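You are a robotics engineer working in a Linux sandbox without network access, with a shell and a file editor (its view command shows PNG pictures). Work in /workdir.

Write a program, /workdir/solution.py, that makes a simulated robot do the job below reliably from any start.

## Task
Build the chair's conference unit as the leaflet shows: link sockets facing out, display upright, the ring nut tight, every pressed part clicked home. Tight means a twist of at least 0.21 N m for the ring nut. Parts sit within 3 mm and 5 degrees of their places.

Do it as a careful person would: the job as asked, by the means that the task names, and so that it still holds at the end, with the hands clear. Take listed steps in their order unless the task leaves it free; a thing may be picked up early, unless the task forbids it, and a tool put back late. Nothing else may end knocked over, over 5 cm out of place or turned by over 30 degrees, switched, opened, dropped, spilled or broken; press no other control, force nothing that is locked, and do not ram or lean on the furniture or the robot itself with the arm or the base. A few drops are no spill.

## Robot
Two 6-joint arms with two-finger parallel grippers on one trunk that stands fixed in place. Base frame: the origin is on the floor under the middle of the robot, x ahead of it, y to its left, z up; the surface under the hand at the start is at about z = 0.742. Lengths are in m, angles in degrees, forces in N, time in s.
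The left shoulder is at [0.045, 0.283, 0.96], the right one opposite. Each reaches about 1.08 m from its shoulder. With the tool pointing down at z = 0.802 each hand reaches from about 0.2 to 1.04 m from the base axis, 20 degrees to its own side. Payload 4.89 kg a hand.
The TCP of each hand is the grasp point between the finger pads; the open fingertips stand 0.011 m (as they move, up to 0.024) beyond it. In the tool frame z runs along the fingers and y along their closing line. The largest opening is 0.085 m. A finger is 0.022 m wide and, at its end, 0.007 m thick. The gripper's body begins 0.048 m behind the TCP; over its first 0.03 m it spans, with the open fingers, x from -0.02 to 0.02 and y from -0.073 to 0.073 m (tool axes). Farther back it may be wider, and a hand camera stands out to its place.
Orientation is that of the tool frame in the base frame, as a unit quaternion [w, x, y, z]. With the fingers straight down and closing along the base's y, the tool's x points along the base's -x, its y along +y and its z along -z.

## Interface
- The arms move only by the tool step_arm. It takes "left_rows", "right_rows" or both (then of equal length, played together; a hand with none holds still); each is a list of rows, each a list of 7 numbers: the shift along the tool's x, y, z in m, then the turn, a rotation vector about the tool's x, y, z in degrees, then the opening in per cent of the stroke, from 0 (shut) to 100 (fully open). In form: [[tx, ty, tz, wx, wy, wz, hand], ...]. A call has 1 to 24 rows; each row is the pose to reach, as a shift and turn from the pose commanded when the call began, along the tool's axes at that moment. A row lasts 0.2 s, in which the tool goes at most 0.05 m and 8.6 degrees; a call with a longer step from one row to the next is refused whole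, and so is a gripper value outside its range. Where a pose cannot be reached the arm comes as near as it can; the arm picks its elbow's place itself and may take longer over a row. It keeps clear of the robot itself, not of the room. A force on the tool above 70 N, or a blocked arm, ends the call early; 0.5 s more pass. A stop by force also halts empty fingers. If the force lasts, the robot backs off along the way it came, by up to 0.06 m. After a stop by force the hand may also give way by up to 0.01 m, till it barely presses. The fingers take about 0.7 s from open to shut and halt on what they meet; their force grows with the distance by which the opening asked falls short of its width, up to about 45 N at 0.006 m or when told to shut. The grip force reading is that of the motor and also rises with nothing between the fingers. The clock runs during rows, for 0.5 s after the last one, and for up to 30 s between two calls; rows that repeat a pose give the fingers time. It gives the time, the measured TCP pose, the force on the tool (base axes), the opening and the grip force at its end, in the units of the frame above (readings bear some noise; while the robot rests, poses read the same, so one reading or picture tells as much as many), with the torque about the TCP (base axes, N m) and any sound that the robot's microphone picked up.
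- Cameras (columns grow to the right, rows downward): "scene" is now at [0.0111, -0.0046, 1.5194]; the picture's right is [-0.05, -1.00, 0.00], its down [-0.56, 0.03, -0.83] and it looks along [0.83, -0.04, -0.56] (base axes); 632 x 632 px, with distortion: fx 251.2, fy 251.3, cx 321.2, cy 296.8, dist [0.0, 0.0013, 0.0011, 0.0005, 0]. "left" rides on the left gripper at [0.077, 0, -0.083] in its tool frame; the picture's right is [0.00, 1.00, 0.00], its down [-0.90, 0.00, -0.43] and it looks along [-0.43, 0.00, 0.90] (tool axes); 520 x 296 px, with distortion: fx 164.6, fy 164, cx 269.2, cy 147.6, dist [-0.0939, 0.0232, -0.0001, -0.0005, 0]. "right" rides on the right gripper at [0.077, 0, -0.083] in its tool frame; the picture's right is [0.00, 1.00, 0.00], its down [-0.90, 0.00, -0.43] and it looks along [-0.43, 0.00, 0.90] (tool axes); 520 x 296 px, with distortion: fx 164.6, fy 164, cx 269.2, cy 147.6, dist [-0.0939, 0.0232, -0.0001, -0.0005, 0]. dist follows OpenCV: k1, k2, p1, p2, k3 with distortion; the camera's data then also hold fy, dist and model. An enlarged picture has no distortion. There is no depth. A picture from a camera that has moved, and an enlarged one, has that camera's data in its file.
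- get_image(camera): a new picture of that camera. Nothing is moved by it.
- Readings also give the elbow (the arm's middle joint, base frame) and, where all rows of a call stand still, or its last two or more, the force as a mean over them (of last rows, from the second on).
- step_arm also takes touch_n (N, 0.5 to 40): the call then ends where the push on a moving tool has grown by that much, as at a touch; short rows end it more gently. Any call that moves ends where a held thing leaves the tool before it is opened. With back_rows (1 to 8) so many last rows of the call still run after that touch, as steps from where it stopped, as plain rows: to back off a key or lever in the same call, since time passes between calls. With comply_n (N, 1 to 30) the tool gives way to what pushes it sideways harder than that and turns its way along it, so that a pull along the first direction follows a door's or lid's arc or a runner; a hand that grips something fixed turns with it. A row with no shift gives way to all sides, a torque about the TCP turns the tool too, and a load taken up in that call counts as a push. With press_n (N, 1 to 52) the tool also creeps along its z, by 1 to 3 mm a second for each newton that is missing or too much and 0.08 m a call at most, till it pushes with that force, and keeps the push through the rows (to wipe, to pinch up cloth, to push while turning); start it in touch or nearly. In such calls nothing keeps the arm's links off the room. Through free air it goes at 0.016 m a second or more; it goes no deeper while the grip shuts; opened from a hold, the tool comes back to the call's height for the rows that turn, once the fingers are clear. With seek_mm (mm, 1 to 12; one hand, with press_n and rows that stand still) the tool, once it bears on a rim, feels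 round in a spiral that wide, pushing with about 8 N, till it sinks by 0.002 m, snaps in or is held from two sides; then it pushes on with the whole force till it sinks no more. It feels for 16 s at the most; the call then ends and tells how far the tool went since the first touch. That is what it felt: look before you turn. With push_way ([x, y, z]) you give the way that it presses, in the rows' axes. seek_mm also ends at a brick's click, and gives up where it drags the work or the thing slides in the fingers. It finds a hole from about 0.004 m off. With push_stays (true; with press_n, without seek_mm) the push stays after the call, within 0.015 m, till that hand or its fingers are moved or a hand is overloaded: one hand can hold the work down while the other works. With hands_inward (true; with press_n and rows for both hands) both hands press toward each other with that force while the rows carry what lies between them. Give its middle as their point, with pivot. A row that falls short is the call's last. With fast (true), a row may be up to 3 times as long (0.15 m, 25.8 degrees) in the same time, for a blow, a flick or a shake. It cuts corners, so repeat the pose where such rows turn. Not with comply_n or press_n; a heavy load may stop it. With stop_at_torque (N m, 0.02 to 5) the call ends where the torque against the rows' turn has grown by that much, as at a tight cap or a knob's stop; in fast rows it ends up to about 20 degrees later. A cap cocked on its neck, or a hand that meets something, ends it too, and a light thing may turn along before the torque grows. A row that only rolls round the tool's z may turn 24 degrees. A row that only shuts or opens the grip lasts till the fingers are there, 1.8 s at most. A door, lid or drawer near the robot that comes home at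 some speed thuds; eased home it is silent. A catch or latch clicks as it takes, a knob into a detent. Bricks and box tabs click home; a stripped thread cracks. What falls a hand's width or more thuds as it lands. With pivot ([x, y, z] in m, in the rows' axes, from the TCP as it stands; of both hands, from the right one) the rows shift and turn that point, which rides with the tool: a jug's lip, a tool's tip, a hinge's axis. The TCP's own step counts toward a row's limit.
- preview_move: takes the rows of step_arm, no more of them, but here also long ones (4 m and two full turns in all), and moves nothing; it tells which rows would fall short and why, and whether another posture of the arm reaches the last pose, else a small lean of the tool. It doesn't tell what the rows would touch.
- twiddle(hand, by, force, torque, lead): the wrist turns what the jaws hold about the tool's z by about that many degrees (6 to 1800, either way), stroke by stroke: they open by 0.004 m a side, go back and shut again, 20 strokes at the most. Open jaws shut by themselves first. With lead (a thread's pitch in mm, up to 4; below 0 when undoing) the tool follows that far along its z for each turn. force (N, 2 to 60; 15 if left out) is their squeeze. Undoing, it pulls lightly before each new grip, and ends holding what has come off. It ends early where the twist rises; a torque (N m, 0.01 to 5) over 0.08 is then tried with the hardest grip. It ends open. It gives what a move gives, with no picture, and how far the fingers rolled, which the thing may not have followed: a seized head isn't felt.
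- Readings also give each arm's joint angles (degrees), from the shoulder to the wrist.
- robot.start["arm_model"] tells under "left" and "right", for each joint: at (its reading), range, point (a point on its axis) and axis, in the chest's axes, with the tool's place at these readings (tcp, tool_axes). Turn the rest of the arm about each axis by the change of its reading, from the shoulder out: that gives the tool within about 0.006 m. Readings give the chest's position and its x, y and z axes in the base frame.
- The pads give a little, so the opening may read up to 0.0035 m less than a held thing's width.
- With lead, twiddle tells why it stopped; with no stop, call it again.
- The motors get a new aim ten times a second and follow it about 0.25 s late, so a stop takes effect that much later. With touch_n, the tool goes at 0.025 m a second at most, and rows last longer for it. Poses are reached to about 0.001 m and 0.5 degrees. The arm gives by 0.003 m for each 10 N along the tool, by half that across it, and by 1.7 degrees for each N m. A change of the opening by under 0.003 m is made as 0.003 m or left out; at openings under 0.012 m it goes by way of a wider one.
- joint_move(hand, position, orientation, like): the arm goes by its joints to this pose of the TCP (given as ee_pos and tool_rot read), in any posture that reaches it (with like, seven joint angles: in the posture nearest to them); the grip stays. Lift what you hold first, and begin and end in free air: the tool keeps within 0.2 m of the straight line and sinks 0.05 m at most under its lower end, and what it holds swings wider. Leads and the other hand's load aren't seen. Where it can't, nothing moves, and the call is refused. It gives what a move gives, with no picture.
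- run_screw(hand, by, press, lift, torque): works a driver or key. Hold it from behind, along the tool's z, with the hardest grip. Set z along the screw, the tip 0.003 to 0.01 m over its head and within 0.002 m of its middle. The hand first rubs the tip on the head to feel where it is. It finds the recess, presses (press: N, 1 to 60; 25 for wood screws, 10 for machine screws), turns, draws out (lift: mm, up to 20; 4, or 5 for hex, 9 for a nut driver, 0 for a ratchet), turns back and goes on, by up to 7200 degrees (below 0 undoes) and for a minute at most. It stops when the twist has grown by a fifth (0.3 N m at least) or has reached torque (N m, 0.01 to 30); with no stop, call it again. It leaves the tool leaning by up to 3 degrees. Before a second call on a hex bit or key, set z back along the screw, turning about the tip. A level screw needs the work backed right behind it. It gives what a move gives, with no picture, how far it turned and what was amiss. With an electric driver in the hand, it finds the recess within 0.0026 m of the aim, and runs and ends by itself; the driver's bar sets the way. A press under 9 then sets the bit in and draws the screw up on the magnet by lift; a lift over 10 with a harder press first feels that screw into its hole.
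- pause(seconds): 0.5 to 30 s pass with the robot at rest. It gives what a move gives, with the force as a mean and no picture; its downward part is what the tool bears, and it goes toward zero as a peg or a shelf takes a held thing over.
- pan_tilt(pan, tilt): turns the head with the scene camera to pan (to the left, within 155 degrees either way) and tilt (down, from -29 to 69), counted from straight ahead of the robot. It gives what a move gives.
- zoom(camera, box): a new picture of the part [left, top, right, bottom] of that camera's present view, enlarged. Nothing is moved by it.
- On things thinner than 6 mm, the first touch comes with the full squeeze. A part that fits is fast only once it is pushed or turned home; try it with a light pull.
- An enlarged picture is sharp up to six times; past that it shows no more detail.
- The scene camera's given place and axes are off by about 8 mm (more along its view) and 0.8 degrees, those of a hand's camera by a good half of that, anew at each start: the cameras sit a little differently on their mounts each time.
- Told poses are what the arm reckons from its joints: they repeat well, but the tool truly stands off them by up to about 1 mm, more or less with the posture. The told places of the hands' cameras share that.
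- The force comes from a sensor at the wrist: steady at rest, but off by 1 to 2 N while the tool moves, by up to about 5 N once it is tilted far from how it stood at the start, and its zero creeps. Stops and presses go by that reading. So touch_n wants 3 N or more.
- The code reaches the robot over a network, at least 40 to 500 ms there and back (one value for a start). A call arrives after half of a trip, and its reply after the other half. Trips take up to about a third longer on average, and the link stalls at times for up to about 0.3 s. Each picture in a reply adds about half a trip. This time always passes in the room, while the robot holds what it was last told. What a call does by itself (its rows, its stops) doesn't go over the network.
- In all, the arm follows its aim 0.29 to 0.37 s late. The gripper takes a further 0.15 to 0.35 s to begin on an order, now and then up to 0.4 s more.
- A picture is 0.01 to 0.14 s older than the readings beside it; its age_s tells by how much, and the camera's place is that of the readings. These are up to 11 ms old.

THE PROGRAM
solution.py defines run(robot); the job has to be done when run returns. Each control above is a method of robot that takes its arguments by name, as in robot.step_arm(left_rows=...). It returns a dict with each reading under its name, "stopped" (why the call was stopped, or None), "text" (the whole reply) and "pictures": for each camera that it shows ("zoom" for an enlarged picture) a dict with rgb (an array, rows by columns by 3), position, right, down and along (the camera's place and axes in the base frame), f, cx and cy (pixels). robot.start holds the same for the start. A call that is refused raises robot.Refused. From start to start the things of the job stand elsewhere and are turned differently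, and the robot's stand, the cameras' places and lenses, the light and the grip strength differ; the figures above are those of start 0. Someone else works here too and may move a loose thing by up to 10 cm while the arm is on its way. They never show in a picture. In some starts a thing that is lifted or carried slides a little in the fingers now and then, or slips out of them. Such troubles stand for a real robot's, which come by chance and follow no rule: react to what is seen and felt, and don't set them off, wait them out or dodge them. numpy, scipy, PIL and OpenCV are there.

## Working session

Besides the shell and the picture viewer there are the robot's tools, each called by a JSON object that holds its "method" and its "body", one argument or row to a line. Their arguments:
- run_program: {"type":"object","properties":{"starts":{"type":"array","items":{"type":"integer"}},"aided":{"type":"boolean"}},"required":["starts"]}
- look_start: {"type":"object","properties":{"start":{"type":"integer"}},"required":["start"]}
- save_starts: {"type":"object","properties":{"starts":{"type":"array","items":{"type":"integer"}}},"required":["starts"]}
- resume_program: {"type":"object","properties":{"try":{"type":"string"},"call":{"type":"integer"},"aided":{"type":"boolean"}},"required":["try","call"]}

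Start 0 reads:
time_s: 0.0
left_ee_pos: [0.6349, 0.2222, 1.0349]
left_tool_rot: [0.0, 0.0, 1.0, 0.0]
left_ft_force: [0.0, 0.0, 0.0]
left_wrist_torque: [0.0, 0.0, 0.0]
left_gripper_width: 0.0853
left_grip_force: 0.0
left_joint angles: [6.3, 15.3, 0.0, 88.4, 103.8, 90.0, 6.3]
left_elbow: [0.1711, 0.401, 1.3699]
right_ee_pos: [0.5395, -0.3814, 0.9943]
right_tool_rot: [0.0, 0.0, 1.0, 0.0]
right_ft_force: [0.0, 0.0, 0.0]
right_wrist_torque: [0.0, 0.0, 0.0]
right_gripper_width: 0.0853
right_grip_force: 0.1
right_joint angles: [-11.6, -0.1, 0.0, 112.4, 112.3, 90.0, -11.6]
right_elbow: [0.0608, -0.4129, 1.385]
chest position: [0.0002, 0.0, 0.96]
chest axes: [[1.0, 0.0, 0.0], [0.0, 1.0, 0.0], [0.0, 0.0, 1.0]]
head pan, tilt: [-2.7, 34.1]
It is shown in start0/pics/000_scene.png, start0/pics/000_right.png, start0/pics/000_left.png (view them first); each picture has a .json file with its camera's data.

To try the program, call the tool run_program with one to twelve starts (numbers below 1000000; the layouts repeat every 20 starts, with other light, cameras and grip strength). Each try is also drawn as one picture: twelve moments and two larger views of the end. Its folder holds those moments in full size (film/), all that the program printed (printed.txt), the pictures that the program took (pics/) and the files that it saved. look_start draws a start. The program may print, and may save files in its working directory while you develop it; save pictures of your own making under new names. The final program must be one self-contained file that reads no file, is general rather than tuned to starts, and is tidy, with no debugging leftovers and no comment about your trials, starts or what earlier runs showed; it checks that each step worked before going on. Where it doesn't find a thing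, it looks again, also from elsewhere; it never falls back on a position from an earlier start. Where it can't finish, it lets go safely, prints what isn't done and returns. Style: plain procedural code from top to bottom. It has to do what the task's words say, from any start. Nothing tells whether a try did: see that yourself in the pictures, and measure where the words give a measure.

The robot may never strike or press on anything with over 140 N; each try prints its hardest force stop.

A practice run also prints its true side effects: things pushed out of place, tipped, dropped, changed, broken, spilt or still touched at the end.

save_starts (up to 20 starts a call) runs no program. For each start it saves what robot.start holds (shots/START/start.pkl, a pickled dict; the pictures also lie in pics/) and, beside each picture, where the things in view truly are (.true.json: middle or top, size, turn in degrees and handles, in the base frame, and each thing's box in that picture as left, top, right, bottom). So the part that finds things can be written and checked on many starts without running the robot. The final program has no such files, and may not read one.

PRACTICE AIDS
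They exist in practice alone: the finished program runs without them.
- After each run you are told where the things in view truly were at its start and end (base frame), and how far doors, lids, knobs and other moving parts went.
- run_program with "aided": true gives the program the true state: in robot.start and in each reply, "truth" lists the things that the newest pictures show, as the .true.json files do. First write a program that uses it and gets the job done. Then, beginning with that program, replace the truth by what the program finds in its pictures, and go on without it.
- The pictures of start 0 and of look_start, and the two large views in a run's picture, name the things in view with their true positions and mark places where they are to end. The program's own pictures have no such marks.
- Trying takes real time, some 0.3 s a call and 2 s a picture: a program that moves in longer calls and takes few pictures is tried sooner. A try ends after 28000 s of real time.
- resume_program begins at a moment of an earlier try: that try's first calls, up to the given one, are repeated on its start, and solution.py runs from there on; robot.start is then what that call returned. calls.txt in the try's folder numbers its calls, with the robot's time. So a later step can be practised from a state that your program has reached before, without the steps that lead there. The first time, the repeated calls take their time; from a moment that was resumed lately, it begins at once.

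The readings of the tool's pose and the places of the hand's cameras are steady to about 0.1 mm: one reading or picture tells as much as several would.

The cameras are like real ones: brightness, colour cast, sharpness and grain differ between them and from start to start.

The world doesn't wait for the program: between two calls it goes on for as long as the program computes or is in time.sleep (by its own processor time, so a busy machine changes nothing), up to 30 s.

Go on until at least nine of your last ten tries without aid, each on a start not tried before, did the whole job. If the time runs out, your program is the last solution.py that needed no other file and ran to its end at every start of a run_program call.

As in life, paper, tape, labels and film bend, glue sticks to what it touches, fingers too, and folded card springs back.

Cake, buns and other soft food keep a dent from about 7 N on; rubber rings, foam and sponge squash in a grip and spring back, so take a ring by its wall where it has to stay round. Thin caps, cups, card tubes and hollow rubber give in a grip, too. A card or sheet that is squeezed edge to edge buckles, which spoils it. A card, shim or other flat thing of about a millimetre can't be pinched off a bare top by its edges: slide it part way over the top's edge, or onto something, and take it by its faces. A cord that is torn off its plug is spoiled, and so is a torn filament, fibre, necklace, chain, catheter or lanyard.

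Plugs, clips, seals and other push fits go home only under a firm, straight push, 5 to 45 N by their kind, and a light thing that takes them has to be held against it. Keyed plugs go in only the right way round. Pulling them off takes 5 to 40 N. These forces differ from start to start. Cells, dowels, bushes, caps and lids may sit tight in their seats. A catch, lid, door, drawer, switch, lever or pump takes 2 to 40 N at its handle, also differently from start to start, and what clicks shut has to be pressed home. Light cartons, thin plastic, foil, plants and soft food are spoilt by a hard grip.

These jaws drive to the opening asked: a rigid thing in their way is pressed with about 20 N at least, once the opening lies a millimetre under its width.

```bash
cd /workdir; ls -laR . | head -50; cat start0/pics/*.json
```

```text
.:
total 16
drwxr-xr-x  4 agent agent 4096 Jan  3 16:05 .
drwxr-xr-x 22 root  root  4096 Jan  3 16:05 ..
drwxr-xr-x  2 agent agent 4096 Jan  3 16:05 pics
drwxr-xr-x  3 agent agent 4096 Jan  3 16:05 start0

./pics:
total 8
drwxr-xr-x 2 agent agent 4096 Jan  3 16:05 .
drwxr-xr-x 4 agent agent 4096 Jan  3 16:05 ..

./start0:
total 12
drwxr-xr-x 3 agent agent 4096 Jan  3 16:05 .
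drwxr-xr-x 4 agent agent 4096 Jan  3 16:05 ..
drwxr-xr-x 2 agent agent 4096 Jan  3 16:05 pics

./start0/pics:
total 1040
drwxr-xr-x 2 agent agent   4096 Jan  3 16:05 .
drwxr-xr-x 3 agent agent   4096 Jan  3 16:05 ..
-rw-r--r-- 1 agent agent    275 Jan  1  1970 000_left.json
-rw-r--r-- 1 agent agent 251798 Jan  1  1970 000_left.png
-rw-r--r-- 1 agent agent    278 Jan  1  1970 000_right.json
-rw-r--r-- 1 agent agent 205874 Jan  1  1970 000_right.png
-rw-r--r-- 1 agent agent    274 Jan  1  1970 000_scene.json
-rw-r--r-- 1 agent agent 578921 Jan  1  1970 000_scene.png
{"position": [0.559, 0.221, 1.1179], "right": [-0.0004, 1.0, -0.0009], "down": [0.9021, 0.0007, 0.4316], "along": [0.4316, -0.0007, -0.9021], "f": 164.6, "cx": 269.2, "cy": 147.6, "fy": 164.0, "dist": [-0.0939, 0.0232, -0.0001, -0.0005, 0], "model": "radial", "age_s": 0.032}{"position": [0.4623, -0.3811, 1.0769], "right": [-0.0002, 1.0, -0.0012], "down": [0.9026, 0.0007, 0.4304], "along": [0.4304, -0.0009, -0.9026], "f": 164.6, "cx": 269.2, "cy": 147.6, "fy": 164.0, "dist": [-0.0939, 0.0232, -0.0001, -0.0005, 0], "model": "radial", "age_s": 0.024}{"position": [0.0111, -0.0046, 1.5194], "right": [-0.0479, -0.9988, 0.0], "down": [-0.5598, 0.0269, -0.8282], "along": [0.8273, -0.0397, -0.5604], "f": 251.2, "cx": 321.2, "cy": 296.8, "fy": 251.3, "dist": [0.0, 0.0013, 0.0011, 0.0005, 0], "model": "radial", "age_s": 0.042}
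```

View /workdir/start0/pics/000_scene.png

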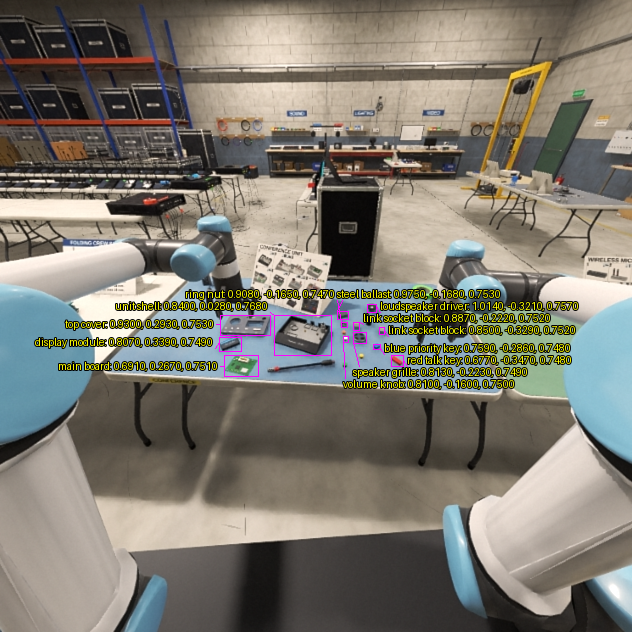

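View /workdir/start0/pics/000_left.png

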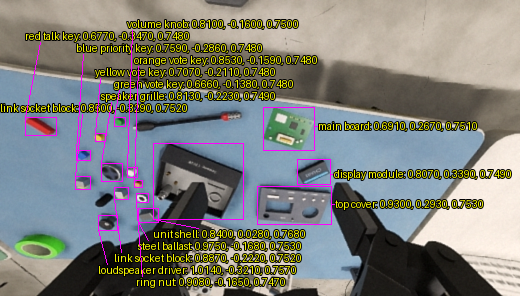

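View /workdir/start0/pics/000_right.png

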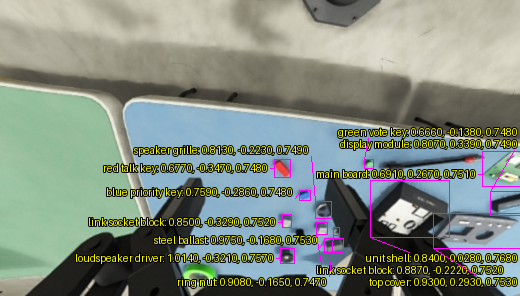

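{"method": "save_starts", "body": {
  "starts": [0,1,2,3,4,5,6,7,8,9,10,11,12,13,14,15,16,17,18,19]
}}

```text
shots/0: start.pkl, pics/000_scene.true.json, pics/000_right.true.json, pics/000_left.true.json
shots/1: start.pkl, pics/000_scene.true.json, pics/000_right.true.json, pics/000_left.true.json
shots/2: start.pkl, pics/000_scene.true.json, pics/000_right.true.json, pics/000_left.true.json
shots/3: start.pkl, pics/000_scene.true.json, pics/000_right.true.json, pics/000_left.true.json
shots/4: start.pkl, pics/000_scene.true.json, pics/000_right.true.json, pics/000_left.true.json
shots/5: start.pkl, pics/000_scene.true.json, pics/000_right.true.json, pics/000_left.true.json
shots/6: start.pkl, pics/000_scene.true.json, pics/000_right.true.json, pics/000_left.true.json
shots/7: start.pkl, pics/000_scene.true.json, pics/000_right.true.json, pics/000_left.true.json
shots/8: start.pkl, pics/000_scene.true.json, pics/000_right.true.json, pics/000_left.true.json
shots/9: start.pkl, pics/000_scene.true.json, pics/000_right.true.json, pics/000_left.true.json
shots/10: start.pkl, pics/000_scene.true.json, pics/000_right.true.json, pics/000_left.true.json
shots/11: start.pkl, pics/000_scene.true.json, pics/000_right.true.json, pics/000_left.true.json
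shots/12: start.pkl, pics/000_scene.true.json, pics/000_right.true.json, pics/000_left.true.json
shots/13: start.pkl, pics/000_scene.true.json, pics/000_right.true.json, pics/000_left.true.json
shots/14: start.pkl, pics/000_scene.true.json, pics/000_right.true.json, pics/000_left.true.json
shots/15: start.pkl, pics/000_scene.true.json, pics/000_right.true.json, pics/000_left.true.json
shots/16: start.pkl, pics/000_scene.true.json, pics/000_right.true.json, pics/000_left.true.json
shots/17: start.pkl, pics/000_scene.true.json, pics/000_right.true.json, pics/000_left.true.json
shots/18: start.pkl, pics/000_scene.true.json, pics/000_right.true.json, pics/000_left.true.json
shots/19: start.pkl, pics/000_scene.true.json, pics/000_right.true.json, pics/000_left.true.json
```

```bash
cd /workdir; nproc; free -g; python3 -c "import cv2, scipy, numpy, PIL; print(cv2.__version__, scipy.__version__, numpy.__version__, PIL.__version__)"; python3 --version; pip list 2>/dev/null | head -60
```

```text
2
               total        used        free      shared  buff/cache   available
Mem:               3           0           3           0           0           3
Swap:              0           0           0
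4.12.0 1.16.1 2.3.5 12.3.0
Python 3.13.15
```

```bash
cd /workdir; ls shots/0 shots/0/pics; python3 -c "
import pickle,json
d=pickle.load(open('shots/0/start.pkl','rb'))
for k,v in d.items():
    if k=='pictures':
        for c,p in v.items(): print(c,{a:(b.shape if a=='rgb' else b) for a,b in p.items()})
    else: print(k,':',v)
"; cat shots/0/pics/000_scene.true.json; echo; cat shots/0/pics/000_left.true.json
```

```text
shots/0:
pics
start.pkl

shots/0/pics:
000_left.json
000_left.png
000_left.true.json
000_right.json
000_right.png
000_right.true.json
000_scene.json
000_scene.png
000_scene.true.json
stopped : None
text : time_s: 0.0
left_ee_pos: [0.6349, 0.2222, 1.0349]
left_tool_rot: [0.0, 0.0, 1.0, 0.0]
left_ft_force: [0.0, 0.0, 0.0]
left_wrist_torque: [0.0, 0.0, 0.0]
left_gripper_width: 0.0853
left_grip_force: 0.0
left_joint angles: [6.3, 15.3, 0.0, 88.4, 103.8, 90.0, 6.3]
left_elbow: [0.1711, 0.401, 1.3699]
right_ee_pos: [0.5395, -0.3814, 0.9943]
right_tool_rot: [0.0, 0.0, 1.0, 0.0]
right_ft_force: [0.0, 0.0, 0.0]
right_wrist_torque: [0.0, 0.0, 0.0]
right_gripper_width: 0.0853
right_grip_force: 0.1
right_joint angles: [-11.6, -0.1, 0.0, 112.4, 112.3, 90.0, -11.6]
right_elbow: [0.0608, -0.4129, 1.385]
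chest position: [0.0002, 0.0, 0.96]
chest axes: [[1.0, 0.0, 0.0], [0.0, 1.0, 0.0], [0.0, 0.0, 1.0]]
head pan, tilt: [-2.7, 34.1]
time_s : 0.0
left_ee_pos : [0.6349, 0.2222, 1.0349]
left_tool_rot : [0.0, 0.0, 1.0, 0.0]
left_ft_force : [0.0, 0.0, 0.0]
left_wrist_torque : [0.0, 0.0, 0.0]
left_gripper_width : 0.0853
left_grip_force : 0.0
left_joint angles : [6.3, 15.3, 0.0, 88.4, 103.8, 90.0, 6.3]
left_elbow : [0.1711, 0.401, 1.3699]
right_ee_pos : [0.5395, -0.3814, 0.9943]
right_tool_rot : [0.0, 0.0, 1.0, 0.0]
right_ft_force : [0.0, 0.0, 0.0]
right_wrist_torque : [0.0, 0.0, 0.0]
right_gripper_width : 0.0853
right_grip_force : 0.1
right_joint angles : [-11.6, -0.1, 0.0, 112.4, 112.3, 90.0, -11.6]
right_elbow : [0.0608, -0.4129, 1.385]
chest position : [0.0002, 0.0, 0.96]
chest axes : [[1.0, 0.0, 0.0], [0.0, 1.0, 0.0], [0.0, 0.0, 1.0]]
head pan, tilt : [-2.7, 34.1]
scene {'position': array([ 0.0111, -0.0046,  1.5194]), 'right': array([-0.0479, -0.9988,  0.    ]), 'down': array([-0.5598,  0.0269, -0.8282]), 'along': array([ 0.8273, -0.0397, -0.5604]), 'f': 251.2, 'cx': 321.2, 'cy': 296.8, 'fy': 251.3, 'dist': array([0.    , 0.0013, 0.0011, 0.0005, 0.    ]), 'model': 'radial', 'age_s': 0.042, 'rgb': (632, 632, 3)}
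right {'position': array([ 0.4623, -0.3811,  1.0769]), 'right': array([-2.0e-04,  1.0e+00, -1.2e-03]), 'down': array([9.026e-01, 7.000e-04, 4.304e-01]), 'along': array([ 4.304e-01, -9.000e-04, -9.026e-01]), 'f': 164.6, 'cx': 269.2, 'cy': 147.6, 'fy': 164.0, 'dist': array([-0.0939,  0.0232, -0.0001, -0.0005,  0.    ]), 'model': 'radial', 'age_s': 0.024, 'rgb': (296, 520, 3)}
left {'position': array([0.559 , 0.221 , 1.1179]), 'right': array([-4.e-04,  1.e+00, -9.e-04]), 'down': array([9.021e-01, 7.000e-04, 4.316e-01]), 'along': array([ 4.316e-01, -7.000e-04, -9.021e-01]), 'f': 164.6, 'cx': 269.2, 'cy': 147.6, 'fy': 164.0, 'dist': array([-0.0939,  0.0232, -0.0001, -0.0005,  0.    ]), 'model': 'radial', 'age_s': 0.032, 'rgb': (296, 520, 3)}
arm_model : {'left': {'at': [6.27, 15.31, 0.0, 88.41, 103.76, 90.02, 6.27], 'range': [[-170.0, 170.0], [-95.0, 112.0], [0.0, 0.0], [2.0, 164.0], [-66.0, 273.0], [-170.0, 170.0], [-175.0, 175.0]], 'point': [[0.06, 0.42, 0.0], [0.0449, 0.2828, 0.0], [0.0449, 0.2828, 0.0], [0.1708, 0.4008, 0.4099], [0.5493, 0.3592, 0.3169], [0.5354, 0.2329, 0.3169], [0.6349, 0.222, 0.217]], 'axis': [[0.0, 0.0, -1.0], [0.1093, 0.994, 0.0], [0.0, 0.0, 0.0], [0.1093, 0.994, 0.0], [-0.1093, -0.994, 0.0], [0.994, -0.1093, 0.0007], [-0.0007, -0.0002, 1.0]], 'slides': [False, False, False, False, False, False, False], 'tcp': [0.635, 0.222, 0.0749], 'tool_axes': [[-1.0, 0.0, -0.0007], [0.0, 1.0, 0.0002], [0.0007, 0.0002, -1.0]]}, 'right': {'at': [-11.59, -0.1, 0.0, 112.39, 112.28, 90.0, -11.59], 'range': [[-170.0, 170.0], [-95.0, 112.0], [0.0, 0.0], [2.0, 164.0], [-66.0, 273.0], [-170.0, 170.0], [-175.0, 175.0]], 'point': [[0.06, -0.42, 0.0], [0.0877, -0.2848, 0.0], [0.0877, -0.2848, 0.0], [0.0607, -0.413, 0.425], [0.416, -0.4858, 0.2763], [0.4415, -0.3614, 0.2763],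 [0.5395, -0.3815, 0.1763]], 'axis': [[0.0, 0.0, 1.0], [0.2008, 0.9796, 0.0], [0.0, 0.0, 0.0], [0.2008, 0.9796, 0.0], [-0.2008, -0.9796, 0.0], [-0.9796, 0.2008, 0.0001], [-0.0001, -0.0001, -1.0]], 'slides': [False, False, False, False, False, False, False], 'tcp': [0.5395, -0.3815, 0.0343], 'tool_axes': [[-1.0, -0.0001, 0.0001], [-0.0001, 1.0, -0.0001], [-0.0001, -0.0001, -1.0]]}}
{"time_s": 0.0, "things": [{"name": "unit shell", "centre": [0.84, 0.028, 0.768], "size": [0.2, 0.163, 0.053], "yaw": -115.0, "tilt": 0, "foot_top_z": [0.742, 0.795], "box": [274, 315, 331, 355]}, {"name": "steel ballast", "centre": [0.975, -0.168, 0.753], "size": [0.048, 0.026, 0.022], "yaw": -73.0, "tilt": 0, "foot_top_z": [0.742, 0.764], "box": [337, 311, 348, 319]}, {"name": "main board", "centre": [0.691, 0.267, 0.751], "size": [0.1, 0.08, 0.018], "yaw": -108.0, "tilt": 0, "foot_top_z": [0.742, 0.76], "box": [224, 355, 258, 376]}, {"name": "link socket block", "centre": [0.887, -0.222, 0.752], "size": [0.022, 0.027, 0.021], "yaw": -95.0, "tilt": 0, "foot_top_z": [0.742, 0.763], "box": [353, 322, 359, 330]}, {"name": "link socket block", "centre": [0.85, -0.329, 0.752], "size": [0.022, 0.027, 0.021], "yaw": -107.0, "tilt": 0, "foot_top_z": [0.742, 0.763], "box": [379, 327, 384, 334]}, {"name": "loudspeaker driver", "centre": [1.014, -0.321, 0.757], "size": [0.044, 0.044, 0.03], "yaw": -77.0, "tilt": 0, "foot_top_z": [0.742, 0.772], "box": [367, 304, 376, 312]}, {"name": "top cover", "centre": [0.93, 0.293, 0.753], "size": [0.2, 0.13, 0.022], "yaw": -97.0, "tilt": 0, "foot_top_z": [0.742, 0.764], "box": [220, 315, 270, 335]}, {"name": "display module", "centre": [0.807, 0.339, 0.749], "size": [0.076, 0.042, 0.014], "yaw": -60.0, "tilt": 0, "foot_top_z": [0.742, 0.756], "box": [219, 337, 241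, 351]}, {"name": "ring nut", "centre": [0.908, -0.165, 0.747], "size": [0.029, 0.029, 0.01], "yaw": -98.0, "tilt": 0, "foot_top_z": [0.742, 0.752], "box": [341, 322, 347, 327]}, {"name": "speaker grille", "centre": [0.813, -0.223, 0.749], "size": [0.053, 0.053, 0.014], "yaw": -92.0, "tilt": 0, "foot_top_z": [0.742, 0.756], "box": [353, 332, 366, 343]}, {"name": "green vote key", "centre": [0.666, -0.138, 0.748], "size": [0.016, 0.016, 0.012], "yaw": -123.0, "tilt": 0, "foot_top_z": [0.742, 0.754]}, {"name": "yellow vote key", "centre": [0.707, -0.211, 0.748], "size": [0.016, 0.016, 0.012], "yaw": -105.0, "tilt": 0, "foot_top_z": [0.742, 0.754]}, {"name": "orange vote key", "centre": [0.853, -0.159, 0.748], "size": [0.016, 0.016, 0.012], "yaw": -126.0, "tilt": 0, "foot_top_z": [0.742, 0.754]}, {"name": "blue priority key", "centre": [0.759, -0.286, 0.748], "size": [0.024, 0.018, 0.012], "yaw": -59.0, "tilt": 0, "foot_top_z": [0.742, 0.754], "box": [373, 344, 380, 349]}, {"name": "red talk key", "centre": [0.677, -0.347, 0.748], "size": [0.044, 0.018, 0.012], "yaw": -142.0, "tilt": 0, "foot_top_z": [0.742, 0.754], "box": [391, 355, 403, 366]}, {"name": "volume knob", "centre": [0.81, -0.16, 0.75], "size": [0.019, 0.019, 0.015], "yaw": -130.0, "tilt": 0, "foot_top_z": [0.742, 0.757], "box": [343, 336, 348, 342]}]}
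{"time_s": 0.0, "things": [{"name": "unit shell", "centre": [0.84, 0.028, 0.768], "size": [0.2, 0.163, 0.053], "yaw": -115.0, "tilt": 0, "foot_top_z": [0.742, 0.795], "box": [153, 143, 243, 219]}, {"name": "steel ballast", "centre": [0.975, -0.168, 0.753], "size": [0.048, 0.026, 0.022], "yaw": -73.0, "tilt": 0, "foot_top_z": [0.742, 0.764], "box": [138, 208, 158, 222]}, {"name": "main board", "centre": [0.691, 0.267, 0.751], "size": [0.1, 0.08, 0.018], "yaw": -108.0, "tilt": 0, "foot_top_z": [0.742, 0.76], "box": [263, 107, 314, 150]}, {"name": "link socket block", "centre": [0.887, -0.222, 0.752], "size": [0.022, 0.027, 0.021], "yaw": -95.0, "tilt": 0, "foot_top_z": [0.742, 0.763], "box": [114, 187, 128, 199]}, {"name": "link socket block", "centre": [0.85, -0.329, 0.752], "size": [0.022, 0.027, 0.021], "yaw": -107.0, "tilt": 0, "foot_top_z": [0.742, 0.763], "box": [75, 176, 90, 189]}, {"name": "loudspeaker driver", "centre": [1.014, -0.321, 0.757], "size": [0.044, 0.044, 0.03], "yaw": -77.0, "tilt": 0, "foot_top_z": [0.742, 0.772], "box": [98, 215, 117, 230]}, {"name": "top cover", "centre": [0.93, 0.293, 0.753], "size": [0.2, 0.13, 0.022], "yaw": -97.0, "tilt": 0, "foot_top_z": [0.742, 0.764], "box": [257, 186, 331, 224]}, {"name": "display module", "centre": [0.807, 0.339, 0.749], "size": [0.076, 0.042, 0.014], "yaw": -60.0, "tilt": 0, "foot_top_z": [0.742, 0.756], "box": [297, 159, 330, 184]}, {"name": "ring nut", "centre": [0.908, -0.165, 0.747], "size": [0.029, 0.029, 0.01], "yaw": -98.0, "tilt": 0, "foot_top_z": [0.742, 0.752], "box": [136, 193, 148, 202]}, {"name": "speaker grille", "centre": [0.813, -0.223, 0.749], "size": [0.053, 0.053, 0.014], "yaw": -92.0, "tilt": 0, "foot_top_z": [0.742, 0.756], "box": [101, 163, 122, 181]}, {"name": "green vote key", "centre":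 [0.666, -0.138, 0.748], "size": [0.016, 0.016, 0.012], "yaw": -123.0, "tilt": 0, "foot_top_z": [0.742, 0.754], "box": [114, 117, 125, 126]}, {"name": "yellow vote key", "centre": [0.707, -0.211, 0.748], "size": [0.016, 0.016, 0.012], "yaw": -105.0, "tilt": 0, "foot_top_z": [0.742, 0.754], "box": [95, 133, 105, 141]}, {"name": "orange vote key", "centre": [0.853, -0.159, 0.748], "size": [0.016, 0.016, 0.012], "yaw": -126.0, "tilt": 0, "foot_top_z": [0.742, 0.754], "box": [134, 180, 142, 187]}, {"name": "blue priority key", "centre": [0.759, -0.286, 0.748], "size": [0.024, 0.018, 0.012], "yaw": -59.0, "tilt": 0, "foot_top_z": [0.742, 0.754], "box": [76, 150, 90, 160]}, {"name": "red talk key", "centre": [0.677, -0.347, 0.748], "size": [0.044, 0.018, 0.012], "yaw": -142.0, "tilt": 0, "foot_top_z": [0.742, 0.754], "box": [25, 117, 56, 135]}, {"name": "volume knob", "centre": [0.81, -0.16, 0.75], "size": [0.019, 0.019, 0.015], "yaw": -130.0, "tilt": 0, "foot_top_z": [0.742, 0.757], "box": [127, 167, 137, 177]}]}
```

```bash
cd /workdir; cat > solution.py <<'EOF'
import numpy as np
def run(robot):
    for box in ([240,230,345,335],[200,270,305,375],[260,290,365,395],[320,280,425,385]):
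        r = robot.zoom(camera="scene", box=box)
        p = r["pictures"]["zoom"]
        print({k:(v.shape if k=='rgb' else v) for k,v in p.items()})
        print(r["text"])
    r = robot.zoom(camera="left", box=[140,130,260,230])
    p = r["pictures"]["zoom"]
    print({k:(v.shape if k=='rgb' else v) for k,v in p.items()})
    r = robot.zoom(camera="left", box=[0,0,520,296])
    p = r["pictures"]["zoom"]
    print({k:(v.shape if k=='rgb' else v) for k,v in p.items()})
    print(robot.start.keys())
    print(robot.start.get("truth"))
    print([a for a in dir(robot) if not a.startswith('_')])
EOF
```

```text
(no output)
```

{"method": "run_program", "body": {
  "starts": [0],
  "aided": true
}}

```text
start 0: the program ran to its end; ended at 1 s after 6 calls; force stops 0; side effects: none; picture: runs/002_start0/film.png
truly, at the start (base frame, m): unit shell middle [0.84, 0.028, 0.768], turned -115.0 degrees; steel ballast middle [0.975, -0.168, 0.753], turned -73.0 degrees; main board middle [0.691, 0.267, 0.751], turned -108.0 degrees; link socket block middle [0.887, -0.222, 0.752], turned -95.0 degrees; link socket block middle [0.85, -0.329, 0.752], turned -107.0 degrees; loudspeaker driver middle [1.014, -0.321, 0.757], turned -77.0 degrees; top cover middle [0.93, 0.293, 0.753], turned -97.0 degrees; display module middle [0.807, 0.339, 0.749], turned -60.0 degrees; ring nut middle [0.908, -0.165, 0.747], turned -98.0 degrees; speaker grille middle [0.813, -0.223, 0.749], turned -92.0 degrees; green vote key middle [0.666, -0.138, 0.748], turned -123.0 degrees; yellow vote key middle [0.707, -0.211, 0.748], turned -105.0 degrees; orange vote key middle [0.853, -0.159, 0.748], turned -126.0 degrees; blue priority key middle [0.759, -0.286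, 0.748], turned -59.0 degrees; red talk key middle [0.677, -0.347, 0.748], turned -142.0 degrees; volume knob middle [0.81, -0.16, 0.75], turned -130.0 degrees
truly, at the end (base frame, m): unit shell middle [0.84, 0.028, 0.768], turned -115.0 degrees; steel ballast middle [0.975, -0.168, 0.753], turned -73.0 degrees; main board middle [0.691, 0.267, 0.751], turned -108.0 degrees; link socket block middle [0.887, -0.222, 0.752], turned -95.0 degrees; link socket block middle [0.85, -0.329, 0.752], turned -107.0 degrees; loudspeaker driver middle [1.014, -0.321, 0.757], turned -77.0 degrees; top cover middle [0.93, 0.293, 0.753], turned -97.0 degrees; display module middle [0.807, 0.339, 0.749], turned -60.0 degrees; ring nut middle [0.908, -0.165, 0.747], turned -98.0 degrees; speaker grille middle [0.813, -0.223, 0.749], turned -92.0 degrees; green vote key middle [0.666, -0.138, 0.748], turned -123.0 degrees; yellow vote key middle [0.707, -0.211, 0.748], turned -105.0 degrees; orange vote key middle [0.853, -0.159, 0.748], turned -126.0 degrees; blue priority key middle [0.759, -0.286, 0.748], turned -59.0 degrees; red talk key middle [0.677, -0.347, 0.748], turned -142.0 degrees; volume knob middle [0.81, -0.16, 0.75], turned -130.0 degrees
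ip_force', 'right_joint angles', 'right_elbow', 'chest position', 'chest axes', 'head pan, tilt', 'truth', 'pictures', 'arm_model'])
[{'name': 'unit shell', 'centre': [0.84, 0.028, 0.768], 'size': [0.2, 0.163, 0.053], 'yaw': -115.0, 'tilt': 0, 'foot_top_z': [0.742, 0.795]}, {'name': 'steel ballast', 'centre': [0.975, -0.168, 0.753], 'size': [0.048, 0.026, 0.022], 'yaw': -73.0, 'tilt': 0, 'foot_top_z': [0.742, 0.764]}, {'name': 'main board', 'centre': [0.691, 0.267, 0.751], 'size': [0.1, 0.08, 0.018], 'yaw': -108.0, 'tilt': 0, 'foot_top_z': [0.742, 0.76]}, {'name': 'link socket block', 'centre': [0.887, -0.222, 0.752], 'size': [0.022, 0.027, 0.021], 'yaw': -95.0, 'tilt': 0, 'foot_top_z': [0.742, 0.763]}, {'name': 'link socket block', 'centre': [0.85, -0.329, 0.752], 'size': [0.022, 0.027, 0.021], 'yaw': -107.0, 'tilt': 0, 'foot_top_z': [0.742, 0.763]}, {'name': 'loudspeaker driver', 'centre': [1.014, -0.321, 0.757], 'size': [0.044, 0.044, 0.03], 'yaw': -77.0, 'tilt': 0, 'foot_top_z': [0.742, 0.772]}, {'name': 'top cover', 'centre': [0.93, 0.293, 0.753], 'size': [0.2, 0.13, 0.022], 'yaw': -97.0, 'tilt': 0, 'foot_top_z': [0.742, 0.764]}, {'name': 'display module', 'centre': [0.807, 0.339, 0.749], 'size': [0.076, 0.042, 0.014], 'yaw': -60.0, 'tilt': 0, 'foot_top_z': [0.742, 0.756]}, {'name': 'ring nut', 'centre': [0.908, -0.165, 0.747], 'size': [0.029, 0.029, 0.01], 'yaw': -98.0, 'tilt': 0, 'foot_top_z': [0.742, 0.752]}, {'name': 'speaker grille', 'centre': [0.813, -0.223, 0.749], 'size': [0.053, 0.053, 0.014], 'yaw': -92.0, 'tilt': 0, 'foot_top_z': [0.742, 0.756]}, {'name': 'green vote key', 'centre': [0.666, -0.138, 0.748], 'size': [0.016, 0.016, 0.012], 'yaw': -123.0, 'tilt': 0, 'foot_top_z': [0.742, 0.754]}, {'name': 'yellow vote key', 'centre': [0.707, -0.211, 0.748], 'size':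 [0.016, 0.016, 0.012], 'yaw': -105.0, 'tilt': 0, 'foot_top_z': [0.742, 0.754]}, {'name': 'orange vote key', 'centre': [0.853, -0.159, 0.748], 'size': [0.016, 0.016, 0.012], 'yaw': -126.0, 'tilt': 0, 'foot_top_z': [0.742, 0.754]}, {'name': 'blue priority key', 'centre': [0.759, -0.286, 0.748], 'size': [0.024, 0.018, 0.012], 'yaw': -59.0, 'tilt': 0, 'foot_top_z': [0.742, 0.754]}, {'name': 'red talk key', 'centre': [0.677, -0.347, 0.748], 'size': [0.044, 0.018, 0.012], 'yaw': -142.0, 'tilt': 0, 'foot_top_z': [0.742, 0.754]}, {'name': 'volume knob', 'centre': [0.81, -0.16, 0.75], 'size': [0.019, 0.019, 0.015], 'yaw': -130.0, 'tilt': 0, 'foot_top_z': [0.742, 0.757]}]
['Refused', 'start']
```

```bash
cd /workdir; ls -R runs/002_start0; cat runs/002_start0/printed.txt | cut -c1-700 | head -80; cat runs/002_start0/calls.txt
```

```text
runs/002_start0:
calls.txt
film
film.png
pics
printed.txt
solution.py

runs/002_start0/film:
00_0s.png
01_0s.png
02_0s.png
03_0s.png
04_0s.png
05_0s.png
06_1s.png
07_1s.png
08_1s.png
09_1s.png
10_1s.png
11_1s.png

runs/002_start0/pics:
000_left.json
000_left.png
000_right.json
000_right.png
000_scene.json
000_scene.png
001_zoom.json
001_zoom.png
002_zoom.json
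002_zoom.png
003_zoom.json
003_zoom.png
004_zoom.json
004_zoom.png
005_zoom.json
005_zoom.png
006_zoom.json
006_zoom.png
{'position': array([ 0.0111, -0.0046,  1.5194]), 'right': array([-0.0479, -0.9989,  0.    ]), 'down': array([-0.5598,  0.0269, -0.8282]), 'along': array([ 0.8273, -0.0397, -0.5604]), 'f': 1510.5, 'cx': 488.6, 'cy': 402.1, 'age_s': 0.041, 'rgb': (632, 632, 3)}
6.01 times; it has an f, cx and cy of its own
{'position': array([ 0.0111, -0.0046,  1.5194]), 'right': array([-0.0479, -0.9988,  0.    ]), 'down': array([-0.5598,  0.0269, -0.8282]), 'along': array([ 0.8273, -0.0397, -0.5604]), 'f': 1510.5, 'cx': 729.3, 'cy': 162.1, 'age_s': 0.047, 'rgb': (632, 632, 3)}
6.01 times; it has an f, cx and cy of its own
{'position': array([ 0.0111, -0.0046,  1.5194]), 'right': array([-0.0479, -0.9988,  0.    ]), 'down': array([-0.5598,  0.0269, -0.8282]), 'along': array([ 0.8273, -0.0397, -0.5604]), 'f': 1511.7, 'cx': 368.5, 'cy': 41.2, 'age_s': 0.036, 'rgb': (632, 632, 3)}
6.02 times; it has an f, cx and cy of its own
{'position': array([ 0.0111, -0.0046,  1.5194]), 'right': array([-0.0479, -0.9988,  0.    ]), 'down': array([-0.5598,  0.0269, -0.8282]), 'along': array([ 0.8273, -0.0397, -0.5604]), 'f': 1512.9, 'cx': 7.1, 'cy': 101.3, 'age_s': 0.045, 'rgb': (632, 632, 3)}
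6.02 times; it has an f, cx and cy of its own
{'position': array([0.559 , 0.221 , 1.1179]), 'right': array([-4.e-04,  1.e+00, -9.e-04]), 'down': array([9.020e-01, 7.000e-04, 4.316e-01]), 'along': array([ 4.316e-01, -7.000e-04, -9.020e-01]), 'f': 451.6, 'cx': 463.1, 'cy': 51.1, 'age_s': 0.024, 'rgb': (295, 520, 3)}
{'position': array([0.559 , 0.221 , 1.1179]), 'right': array([-4.e-04,  1.e+00, -9.e-04]), 'down': array([9.021e-01, 7.000e-04, 4.316e-01]), 'along': array([ 4.316e-01, -7.000e-04, -9.021e-01]), 'f': 152.1, 'cx': 266.6, 'cy': 147.1, 'age_s': 0.033, 'rgb': (295, 520, 3)}
dict_keys(['stopped', 'text', 'time_s', 'left_ee_pos', 'left_tool_rot', 'left_ft_force', 'left_wrist_torque', 'left_gripper_width', 'left_grip_force', 'left_joint angles', 'left_elbow', 'right_ee_pos', 'right_tool_rot', 'right_ft_force', 'right_wrist_torque', 'right_gripper_width', 'right_grip_force', 'right_joint angles', 'right_elbow', 'chest position', 'chest axes', 'head pan, tilt', 'truth', 'pictures', 'arm_model'])
[{'name': 'unit shell', 'centre': [0.84, 0.028, 0.768], 'size': [0.2, 0.163, 0.053], 'yaw': -115.0, 'tilt': 0, 'foot_top_z': [0.742, 0.795]}, {'name': 'steel ballast', 'centre': [0.975, -0.168, 0.753], 'size': [0.048, 0.026, 0.022], 'yaw': -73.0, 'tilt': 0, 'foot_top_z': [0.742, 0.764]}, {'name': 'main board', 'centre': [0.691, 0.267, 0.751], 'size': [0.1, 0.08, 0.018], 'yaw': -108.0, 'tilt': 0, 'foot_top_z': [0.742, 0.76]}, {'name': 'link socket block', 'centre': [0.887, -0.222, 0.752], 'size': [0.022, 0.027, 0.021], 'yaw': -95.0, 'tilt': 0, 'foot_top_z': [0.742, 0.763]}, {'name': 'link socket block', 'centre': [0.85, -0.329, 0.752], 'size': [0.022, 0.027, 0.021], 'yaw': -107.0, 'tilt': 0, 
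['Refused', 'start']
1 0.1 s zoom
2 0.3 s zoom
3 0.5 s zoom
4 0.7 s zoom
5 0.9 s zoom
6 1.1 s zoom
```

View /workdir/runs/002_start0/pics/001_zoom.png

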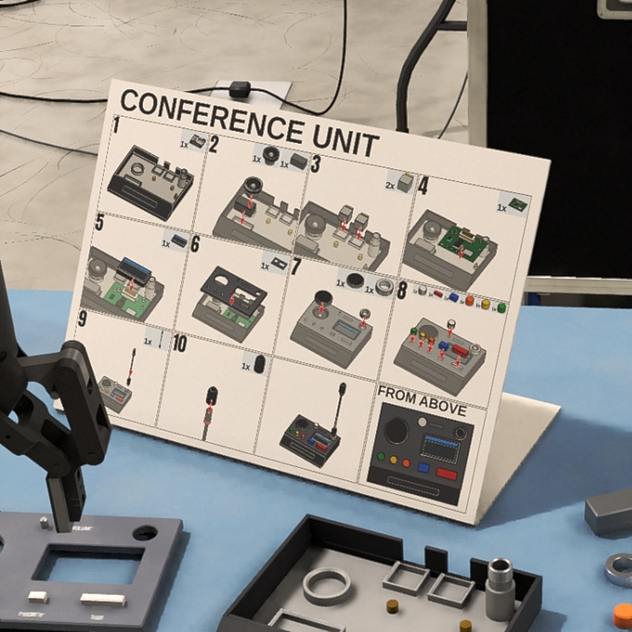

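View /workdir/runs/002_start0/pics/002_zoom.png

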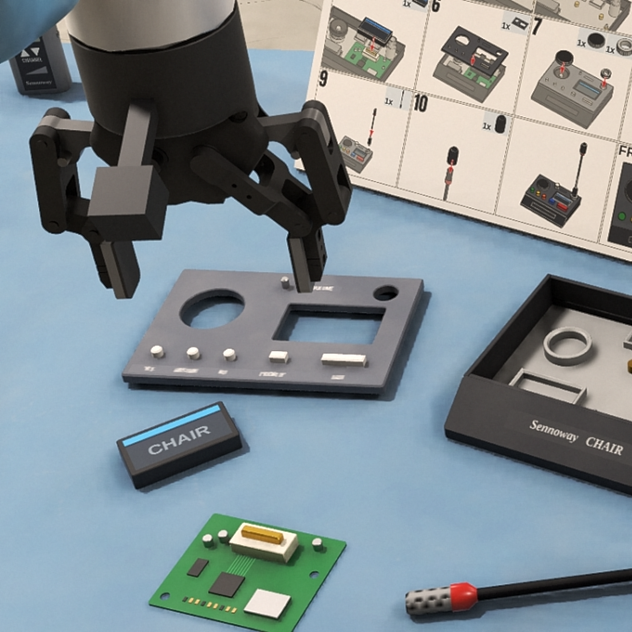

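View /workdir/runs/002_start0/pics/003_zoom.png

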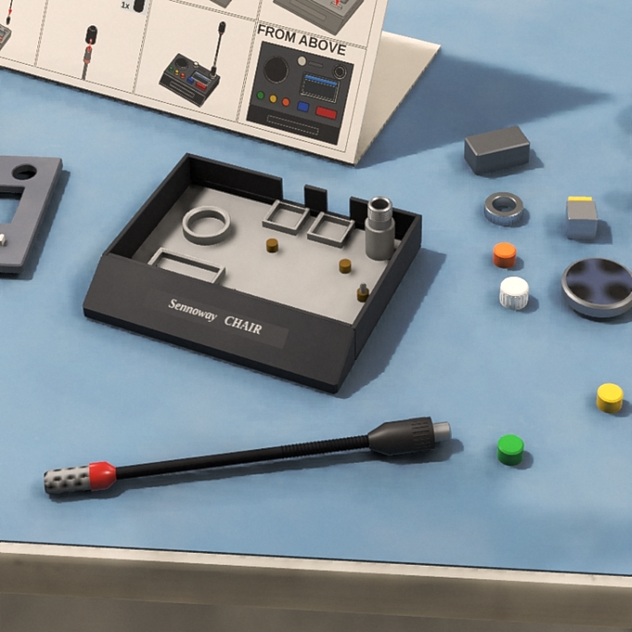

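View /workdir/runs/002_start0/pics/004_zoom.png

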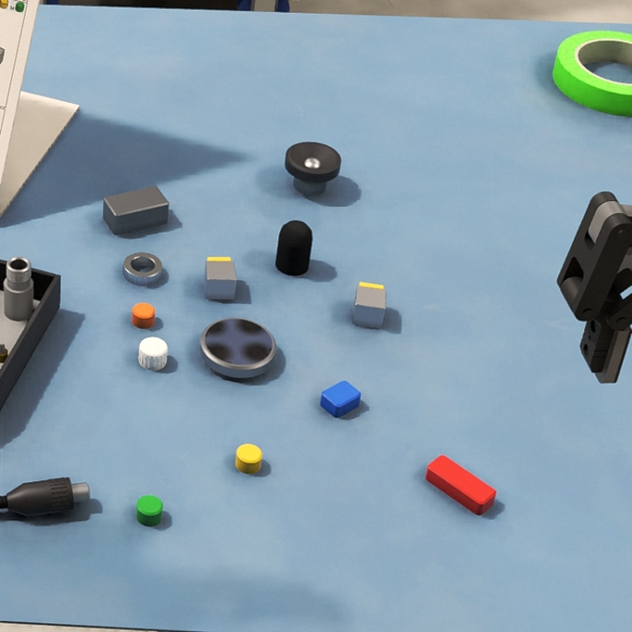

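View /workdir/runs/002_start0/film.png

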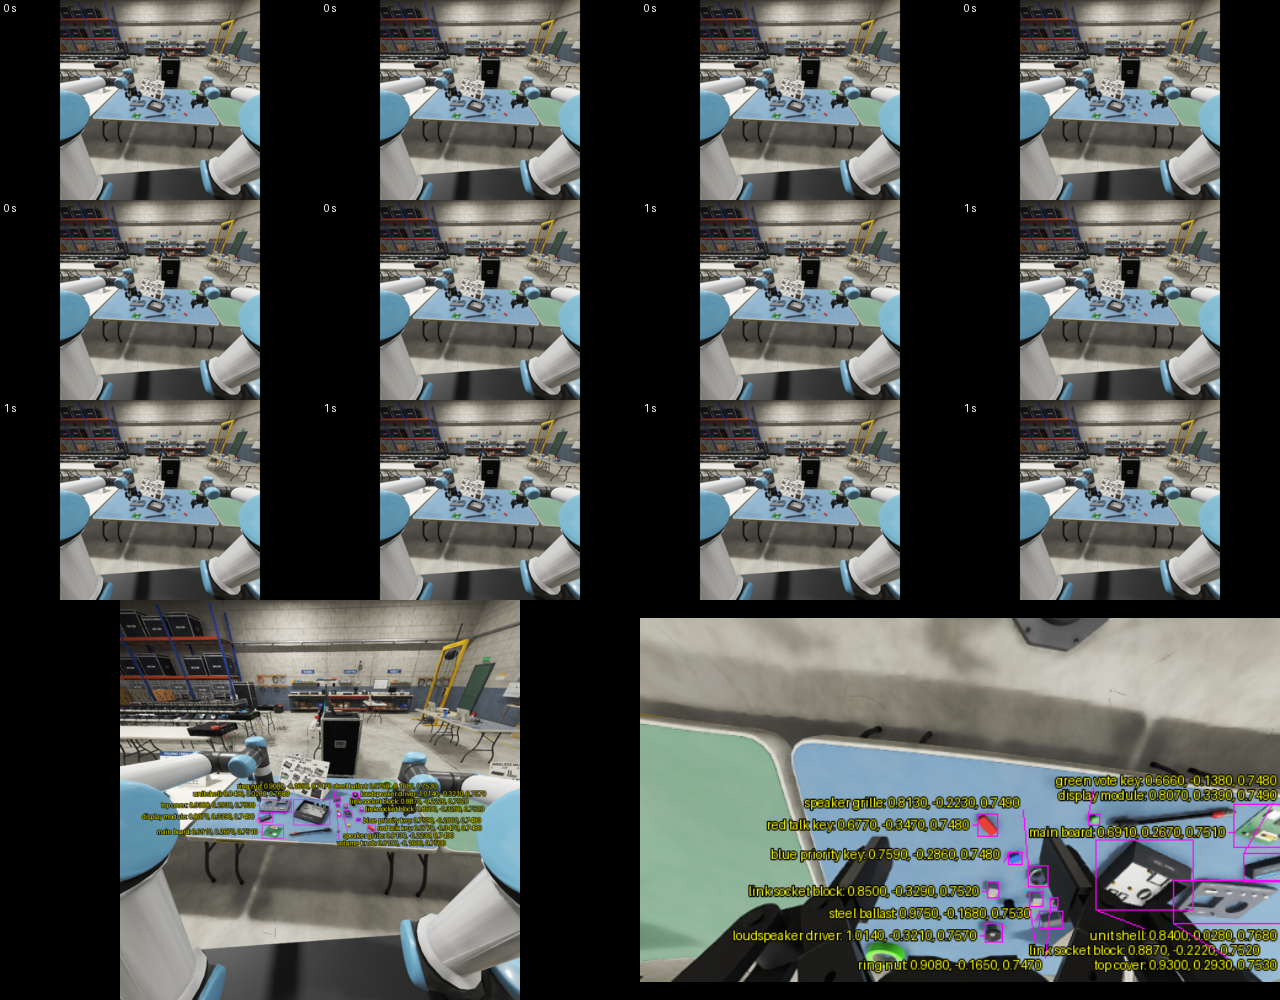

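```bash
cd /workdir; python3 -c "
import pickle,json,numpy as np
from PIL import Image
import collections
A=collections.defaultdict(list)
ims=[]
for s in range(20):
    d=pickle.load(open(f'shots/{s}/start.pkl','rb'))
    T={}
    for c in ('scene','left','right'):
        for t in json.load(open(f'shots/{s}/pics/000_{c}.true.json'))['things']:
            T[(t['name'],tuple(t['centre']))]=t
    print(s,len(T),d['left_ee_pos'],d['right_ee_pos'],d['head pan, tilt'],d['chest position'],d['pictures']['scene']['position'],d['pictures']['scene']['f'],d['pictures']['left']['f'],d['pictures']['right']['f'])
    for t in T.values(): A[t['name']].append(t['centre']+[t['yaw']]+t['size']+t['foot_top_z'])
    ims.append(Image.fromarray(d['pictures']['scene']['rgb']).crop((170,220,490,420)).resize((480,300),Image.LANCZOS))
np.set_printoptions(precision=3,suppress=True,linewidth=200)
for k,v in A.items():
    v=np.array(v); print(k,len(v)); print('  ',v.min(0)); print('  ',v.max(0))
W=Image.new('RGB',(480*4,300*5))
for i,im in enumerate(ims): W.paste(im,(480*(i%4),300*(i//4)))
W.save('pics/layouts.png')
"
```

```text
0 16 [0.6349, 0.2222, 1.0349] [0.5395, -0.3814, 0.9943] [-2.7, 34.1] [0.0002, 0.0, 0.96] [ 0.0111 -0.0046  1.5194] 251.2 164.6 164.6
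1 16 [0.5335, 0.1715, 1.0179] [0.6457, -0.3928, 1.0092] [-1.8, 43.6] [0.0, 0.0, 0.9601] [ 0.0039 -0.0027  1.5038] 333.3 164.6 164.6
2 16 [0.6886, 0.3147, 0.991] [0.5033, -0.247, 1.0921] [6.4, 44.7] [0.0001, -0.0, 0.96] [0.0024 0.01   1.5021] 255.4 164.6 164.6
3 16 [0.6142, 0.1753, 1.0381] [0.679, -0.3759, 0.993] [2.9, 48.3] [0.0001, 0.0001, 0.96] [-7.0000e-04  4.3000e-03  1.4965e+00] 308.1 164.6 164.6
4 16 [0.5879, 0.2171, 0.9967] [0.5245, -0.1973, 1.0911] [-0.7, 45.9] [0.0001, 0.0001, 0.9599] [ 1.9000e-03 -1.1000e-03  1.5003e+00] 314.8 164.6 164.6
5 16 [0.5958, 0.2336, 0.996] [0.5675, -0.2907, 1.0424] [6.9, 44.0] [-0.0, -0.0001, 0.96] [0.003  0.0108 1.5032] 291.8 164.6 164.6
6 16 [0.5899, 0.2336, 1.0356] [0.5836, -0.3399, 1.0351] [0.0, 43.7] [0.0, -0.0001, 0.9599] [ 0.0039 -0.      1.5036] 267.0 164.6 164.6
7 16 [0.514, 0.3798, 1.063] [0.5552, -0.0765, 1.0611] [25.7, 38.8] [0.0, -0.0, 0.9599] [-1.4000e-03  4.0700e-02  1.5116e+00] 265.6 164.6 164.6
8 16 [0.6962, 0.3208, 1.0037] [0.6572, -0.3416, 1.0472] [1.6, 37.6] [-0.0, -0.0001, 0.9598] [0.0088 0.0027 1.5135] 314.4 164.6 164.6
9 16 [0.6404, 0.1511, 1.0526] [0.6933, -0.3103, 1.0123] [2.6, 48.0] [0.0, -0.0001, 0.9599] [-3.000e-04  3.900e-03  1.497e+00] 314.2 164.6 164.6
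10 16 [0.6441, 0.1026, 0.9865] [0.6821, -0.3813, 1.0656] [0.3, 42.8] [-0.0, 0.0002, 0.9601] [4.700e-03 5.000e-04 1.505e+00] 325.9 164.6 164.6
11 16 [0.6202, 0.3128, 1.0412] [0.6776, -0.2525, 1.0482] [0.9, 33.8] [-0.0, 0.0, 0.96] [1.1400e-02 1.5000e-03 1.5199e+00] 326.0 164.6 164.6
12 16 [0.5297, 0.1824, 1.0556] [0.5574, -0.3089, 0.999] [3.3, 45.7] [-0.0001, -0.0001, 0.9601] [0.0019 0.0051 1.5005] 296.7 164.6 164.6
13 16 [0.5367, 0.1619, 1.0345] [0.6415, -0.3778, 1.0671] [-0.5, 38.6] [0.0002, 0.0001, 0.9603] [ 8.2000e-03 -7.0000e-04  1.5119e+00] 345.5 164.6 164.6
14 16 [0.5437, 0.136, 1.0325] [0.569, -0.4892, 0.9976] [-3.1, 39.0] [-0.0001, -0.0, 0.96] [ 0.0077 -0.0051  1.5112] 302.9 164.6 164.6
15 16 [0.5065, 0.2413, 1.0728] [0.5416, -0.1455, 1.0699] [12.5, 48.6] [0.0, -0.0001, 0.9599] [-0.0028  0.0185  1.4962] 331.5 164.6 164.6
16 16 [0.5493, 0.1113, 1.0039] [0.5216, -0.3181, 1.0814] [-3.2, 44.9] [-0.0002, 0.0001, 0.9601] [ 0.0027 -0.0049  1.5018] 258.8 164.6 164.6
17 16 [0.6301, 0.497, 1.0015] [0.5583, -0.049, 1.0288] [22.5, 44.9] [-0.0002, -0.0, 0.9599] [-0.0039  0.034   1.5018] 336.2 164.6 164.6
18 16 [0.5371, 0.3417, 0.9899] [0.5531, -0.091, 1.0638] [12.2, 44.0] [-0.0, -0.0, 0.9598] [0.0016 0.019  1.5032] 313.7 164.6 164.6
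19 16 [0.5495, 0.1127, 0.9988] [0.6348, -0.3138, 1.0376] [-0.4, 39.2] [0.0, 0.0001, 0.9598] [ 7.6000e-03 -6.0000e-04  1.5109e+00] 272.2 164.6 164.6
unit shell 20
   [   0.747   -0.029    0.768 -134.       0.2      0.163    0.053    0.742    0.795]
   [  0.905   0.385   0.768 -71.      0.2     0.163   0.053   0.742   0.795]
steel ballast 20
   [   0.898   -0.276    0.753 -126.       0.048    0.026    0.022    0.742    0.764]
   [  0.983   0.219   0.753 -44.      0.048   0.026   0.022   0.742   0.764]
main board 20
   [   0.627    0.105    0.751 -117.       0.1      0.08     0.018    0.742    0.76 ]
   [  0.828   0.544   0.751 -49.      0.1     0.08    0.018   0.742   0.76 ]
link socket block 40
   [   0.828   -0.435    0.752 -127.       0.022    0.027    0.021    0.742    0.763]
   [  1.015   0.169   0.752 -31.      0.022   0.027   0.021   0.742   0.763]
loudspeaker driver 20
   [   0.91    -0.478    0.757 -132.       0.044    0.044    0.03     0.742    0.772]
   [  1.036  -0.002   0.757 -71.      0.044   0.044   0.03    0.742   0.772]
top cover 20
   [   0.746    0.186    0.753 -112.       0.2      0.13     0.022    0.742    0.764]
   [  1.037   0.672   0.753 -63.      0.2     0.13    0.022   0.742   0.764]
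display module 20
   [   0.514    0.268    0.749 -125.       0.076    0.042    0.014    0.742    0.756]
   [  0.92    0.654   0.749 -54.      0.076   0.042   0.014   0.742   0.756]
ring nut 20
   [   0.76    -0.238    0.747 -141.       0.029    0.029    0.01     0.742    0.752]
   [  0.917   0.245   0.747 -51.      0.029   0.029   0.01    0.742   0.752]
speaker grille 20
   [   0.714   -0.318    0.749 -126.       0.053    0.053    0.014    0.742    0.756]
   [  0.875   0.181   0.749 -54.      0.053   0.053   0.014   0.742   0.756]
green vote key 19
   [   0.658   -0.228    0.748 -128.       0.016    0.016    0.012    0.742    0.754]
   [  0.89    0.243   0.748 -46.      0.016   0.016   0.012   0.742   0.754]
yellow vote key 20
   [   0.638   -0.333    0.748 -115.       0.016    0.016    0.012    0.742    0.754]
   [  0.876   0.12    0.748 -61.      0.016   0.016   0.012   0.742   0.754]
orange vote key 19
   [   0.708   -0.251    0.748 -127.       0.016    0.016    0.012    0.742    0.754]
   [  0.9     0.196   0.748 -58.      0.016   0.016   0.012   0.742   0.754]
blue priority key 20
   [   0.627   -0.333    0.748 -126.       0.024    0.018    0.012    0.742    0.754]
   [  0.819   0.106   0.748 -47.      0.024   0.018   0.012   0.742   0.754]
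red talk key 20
   [   0.638   -0.474    0.748 -142.       0.044    0.018    0.012    0.742    0.754]
   [  0.882  -0.016   0.748 -56.      0.044   0.018   0.012   0.742   0.754]
volume knob 20
   [   0.702   -0.369    0.75  -139.       0.019    0.019    0.015    0.742    0.757]
   [  0.911   0.038   0.75  -54.      0.019   0.019   0.015   0.742   0.757]
short gooseneck 1
   [  0.71    0.06    0.751 105.      0.02    0.02    0.262   0.74    0.763]
   [  0.71    0.06    0.751 105.      0.02    0.02    0.262   0.74    0.763]
foam windshield 1
   [  0.861  -0.342   0.763 -82.      0.025   0.025   0.041   0.742   0.783]
   [  0.861  -0.342   0.763 -82.      0.025   0.025   0.041   0.742   0.783]
```

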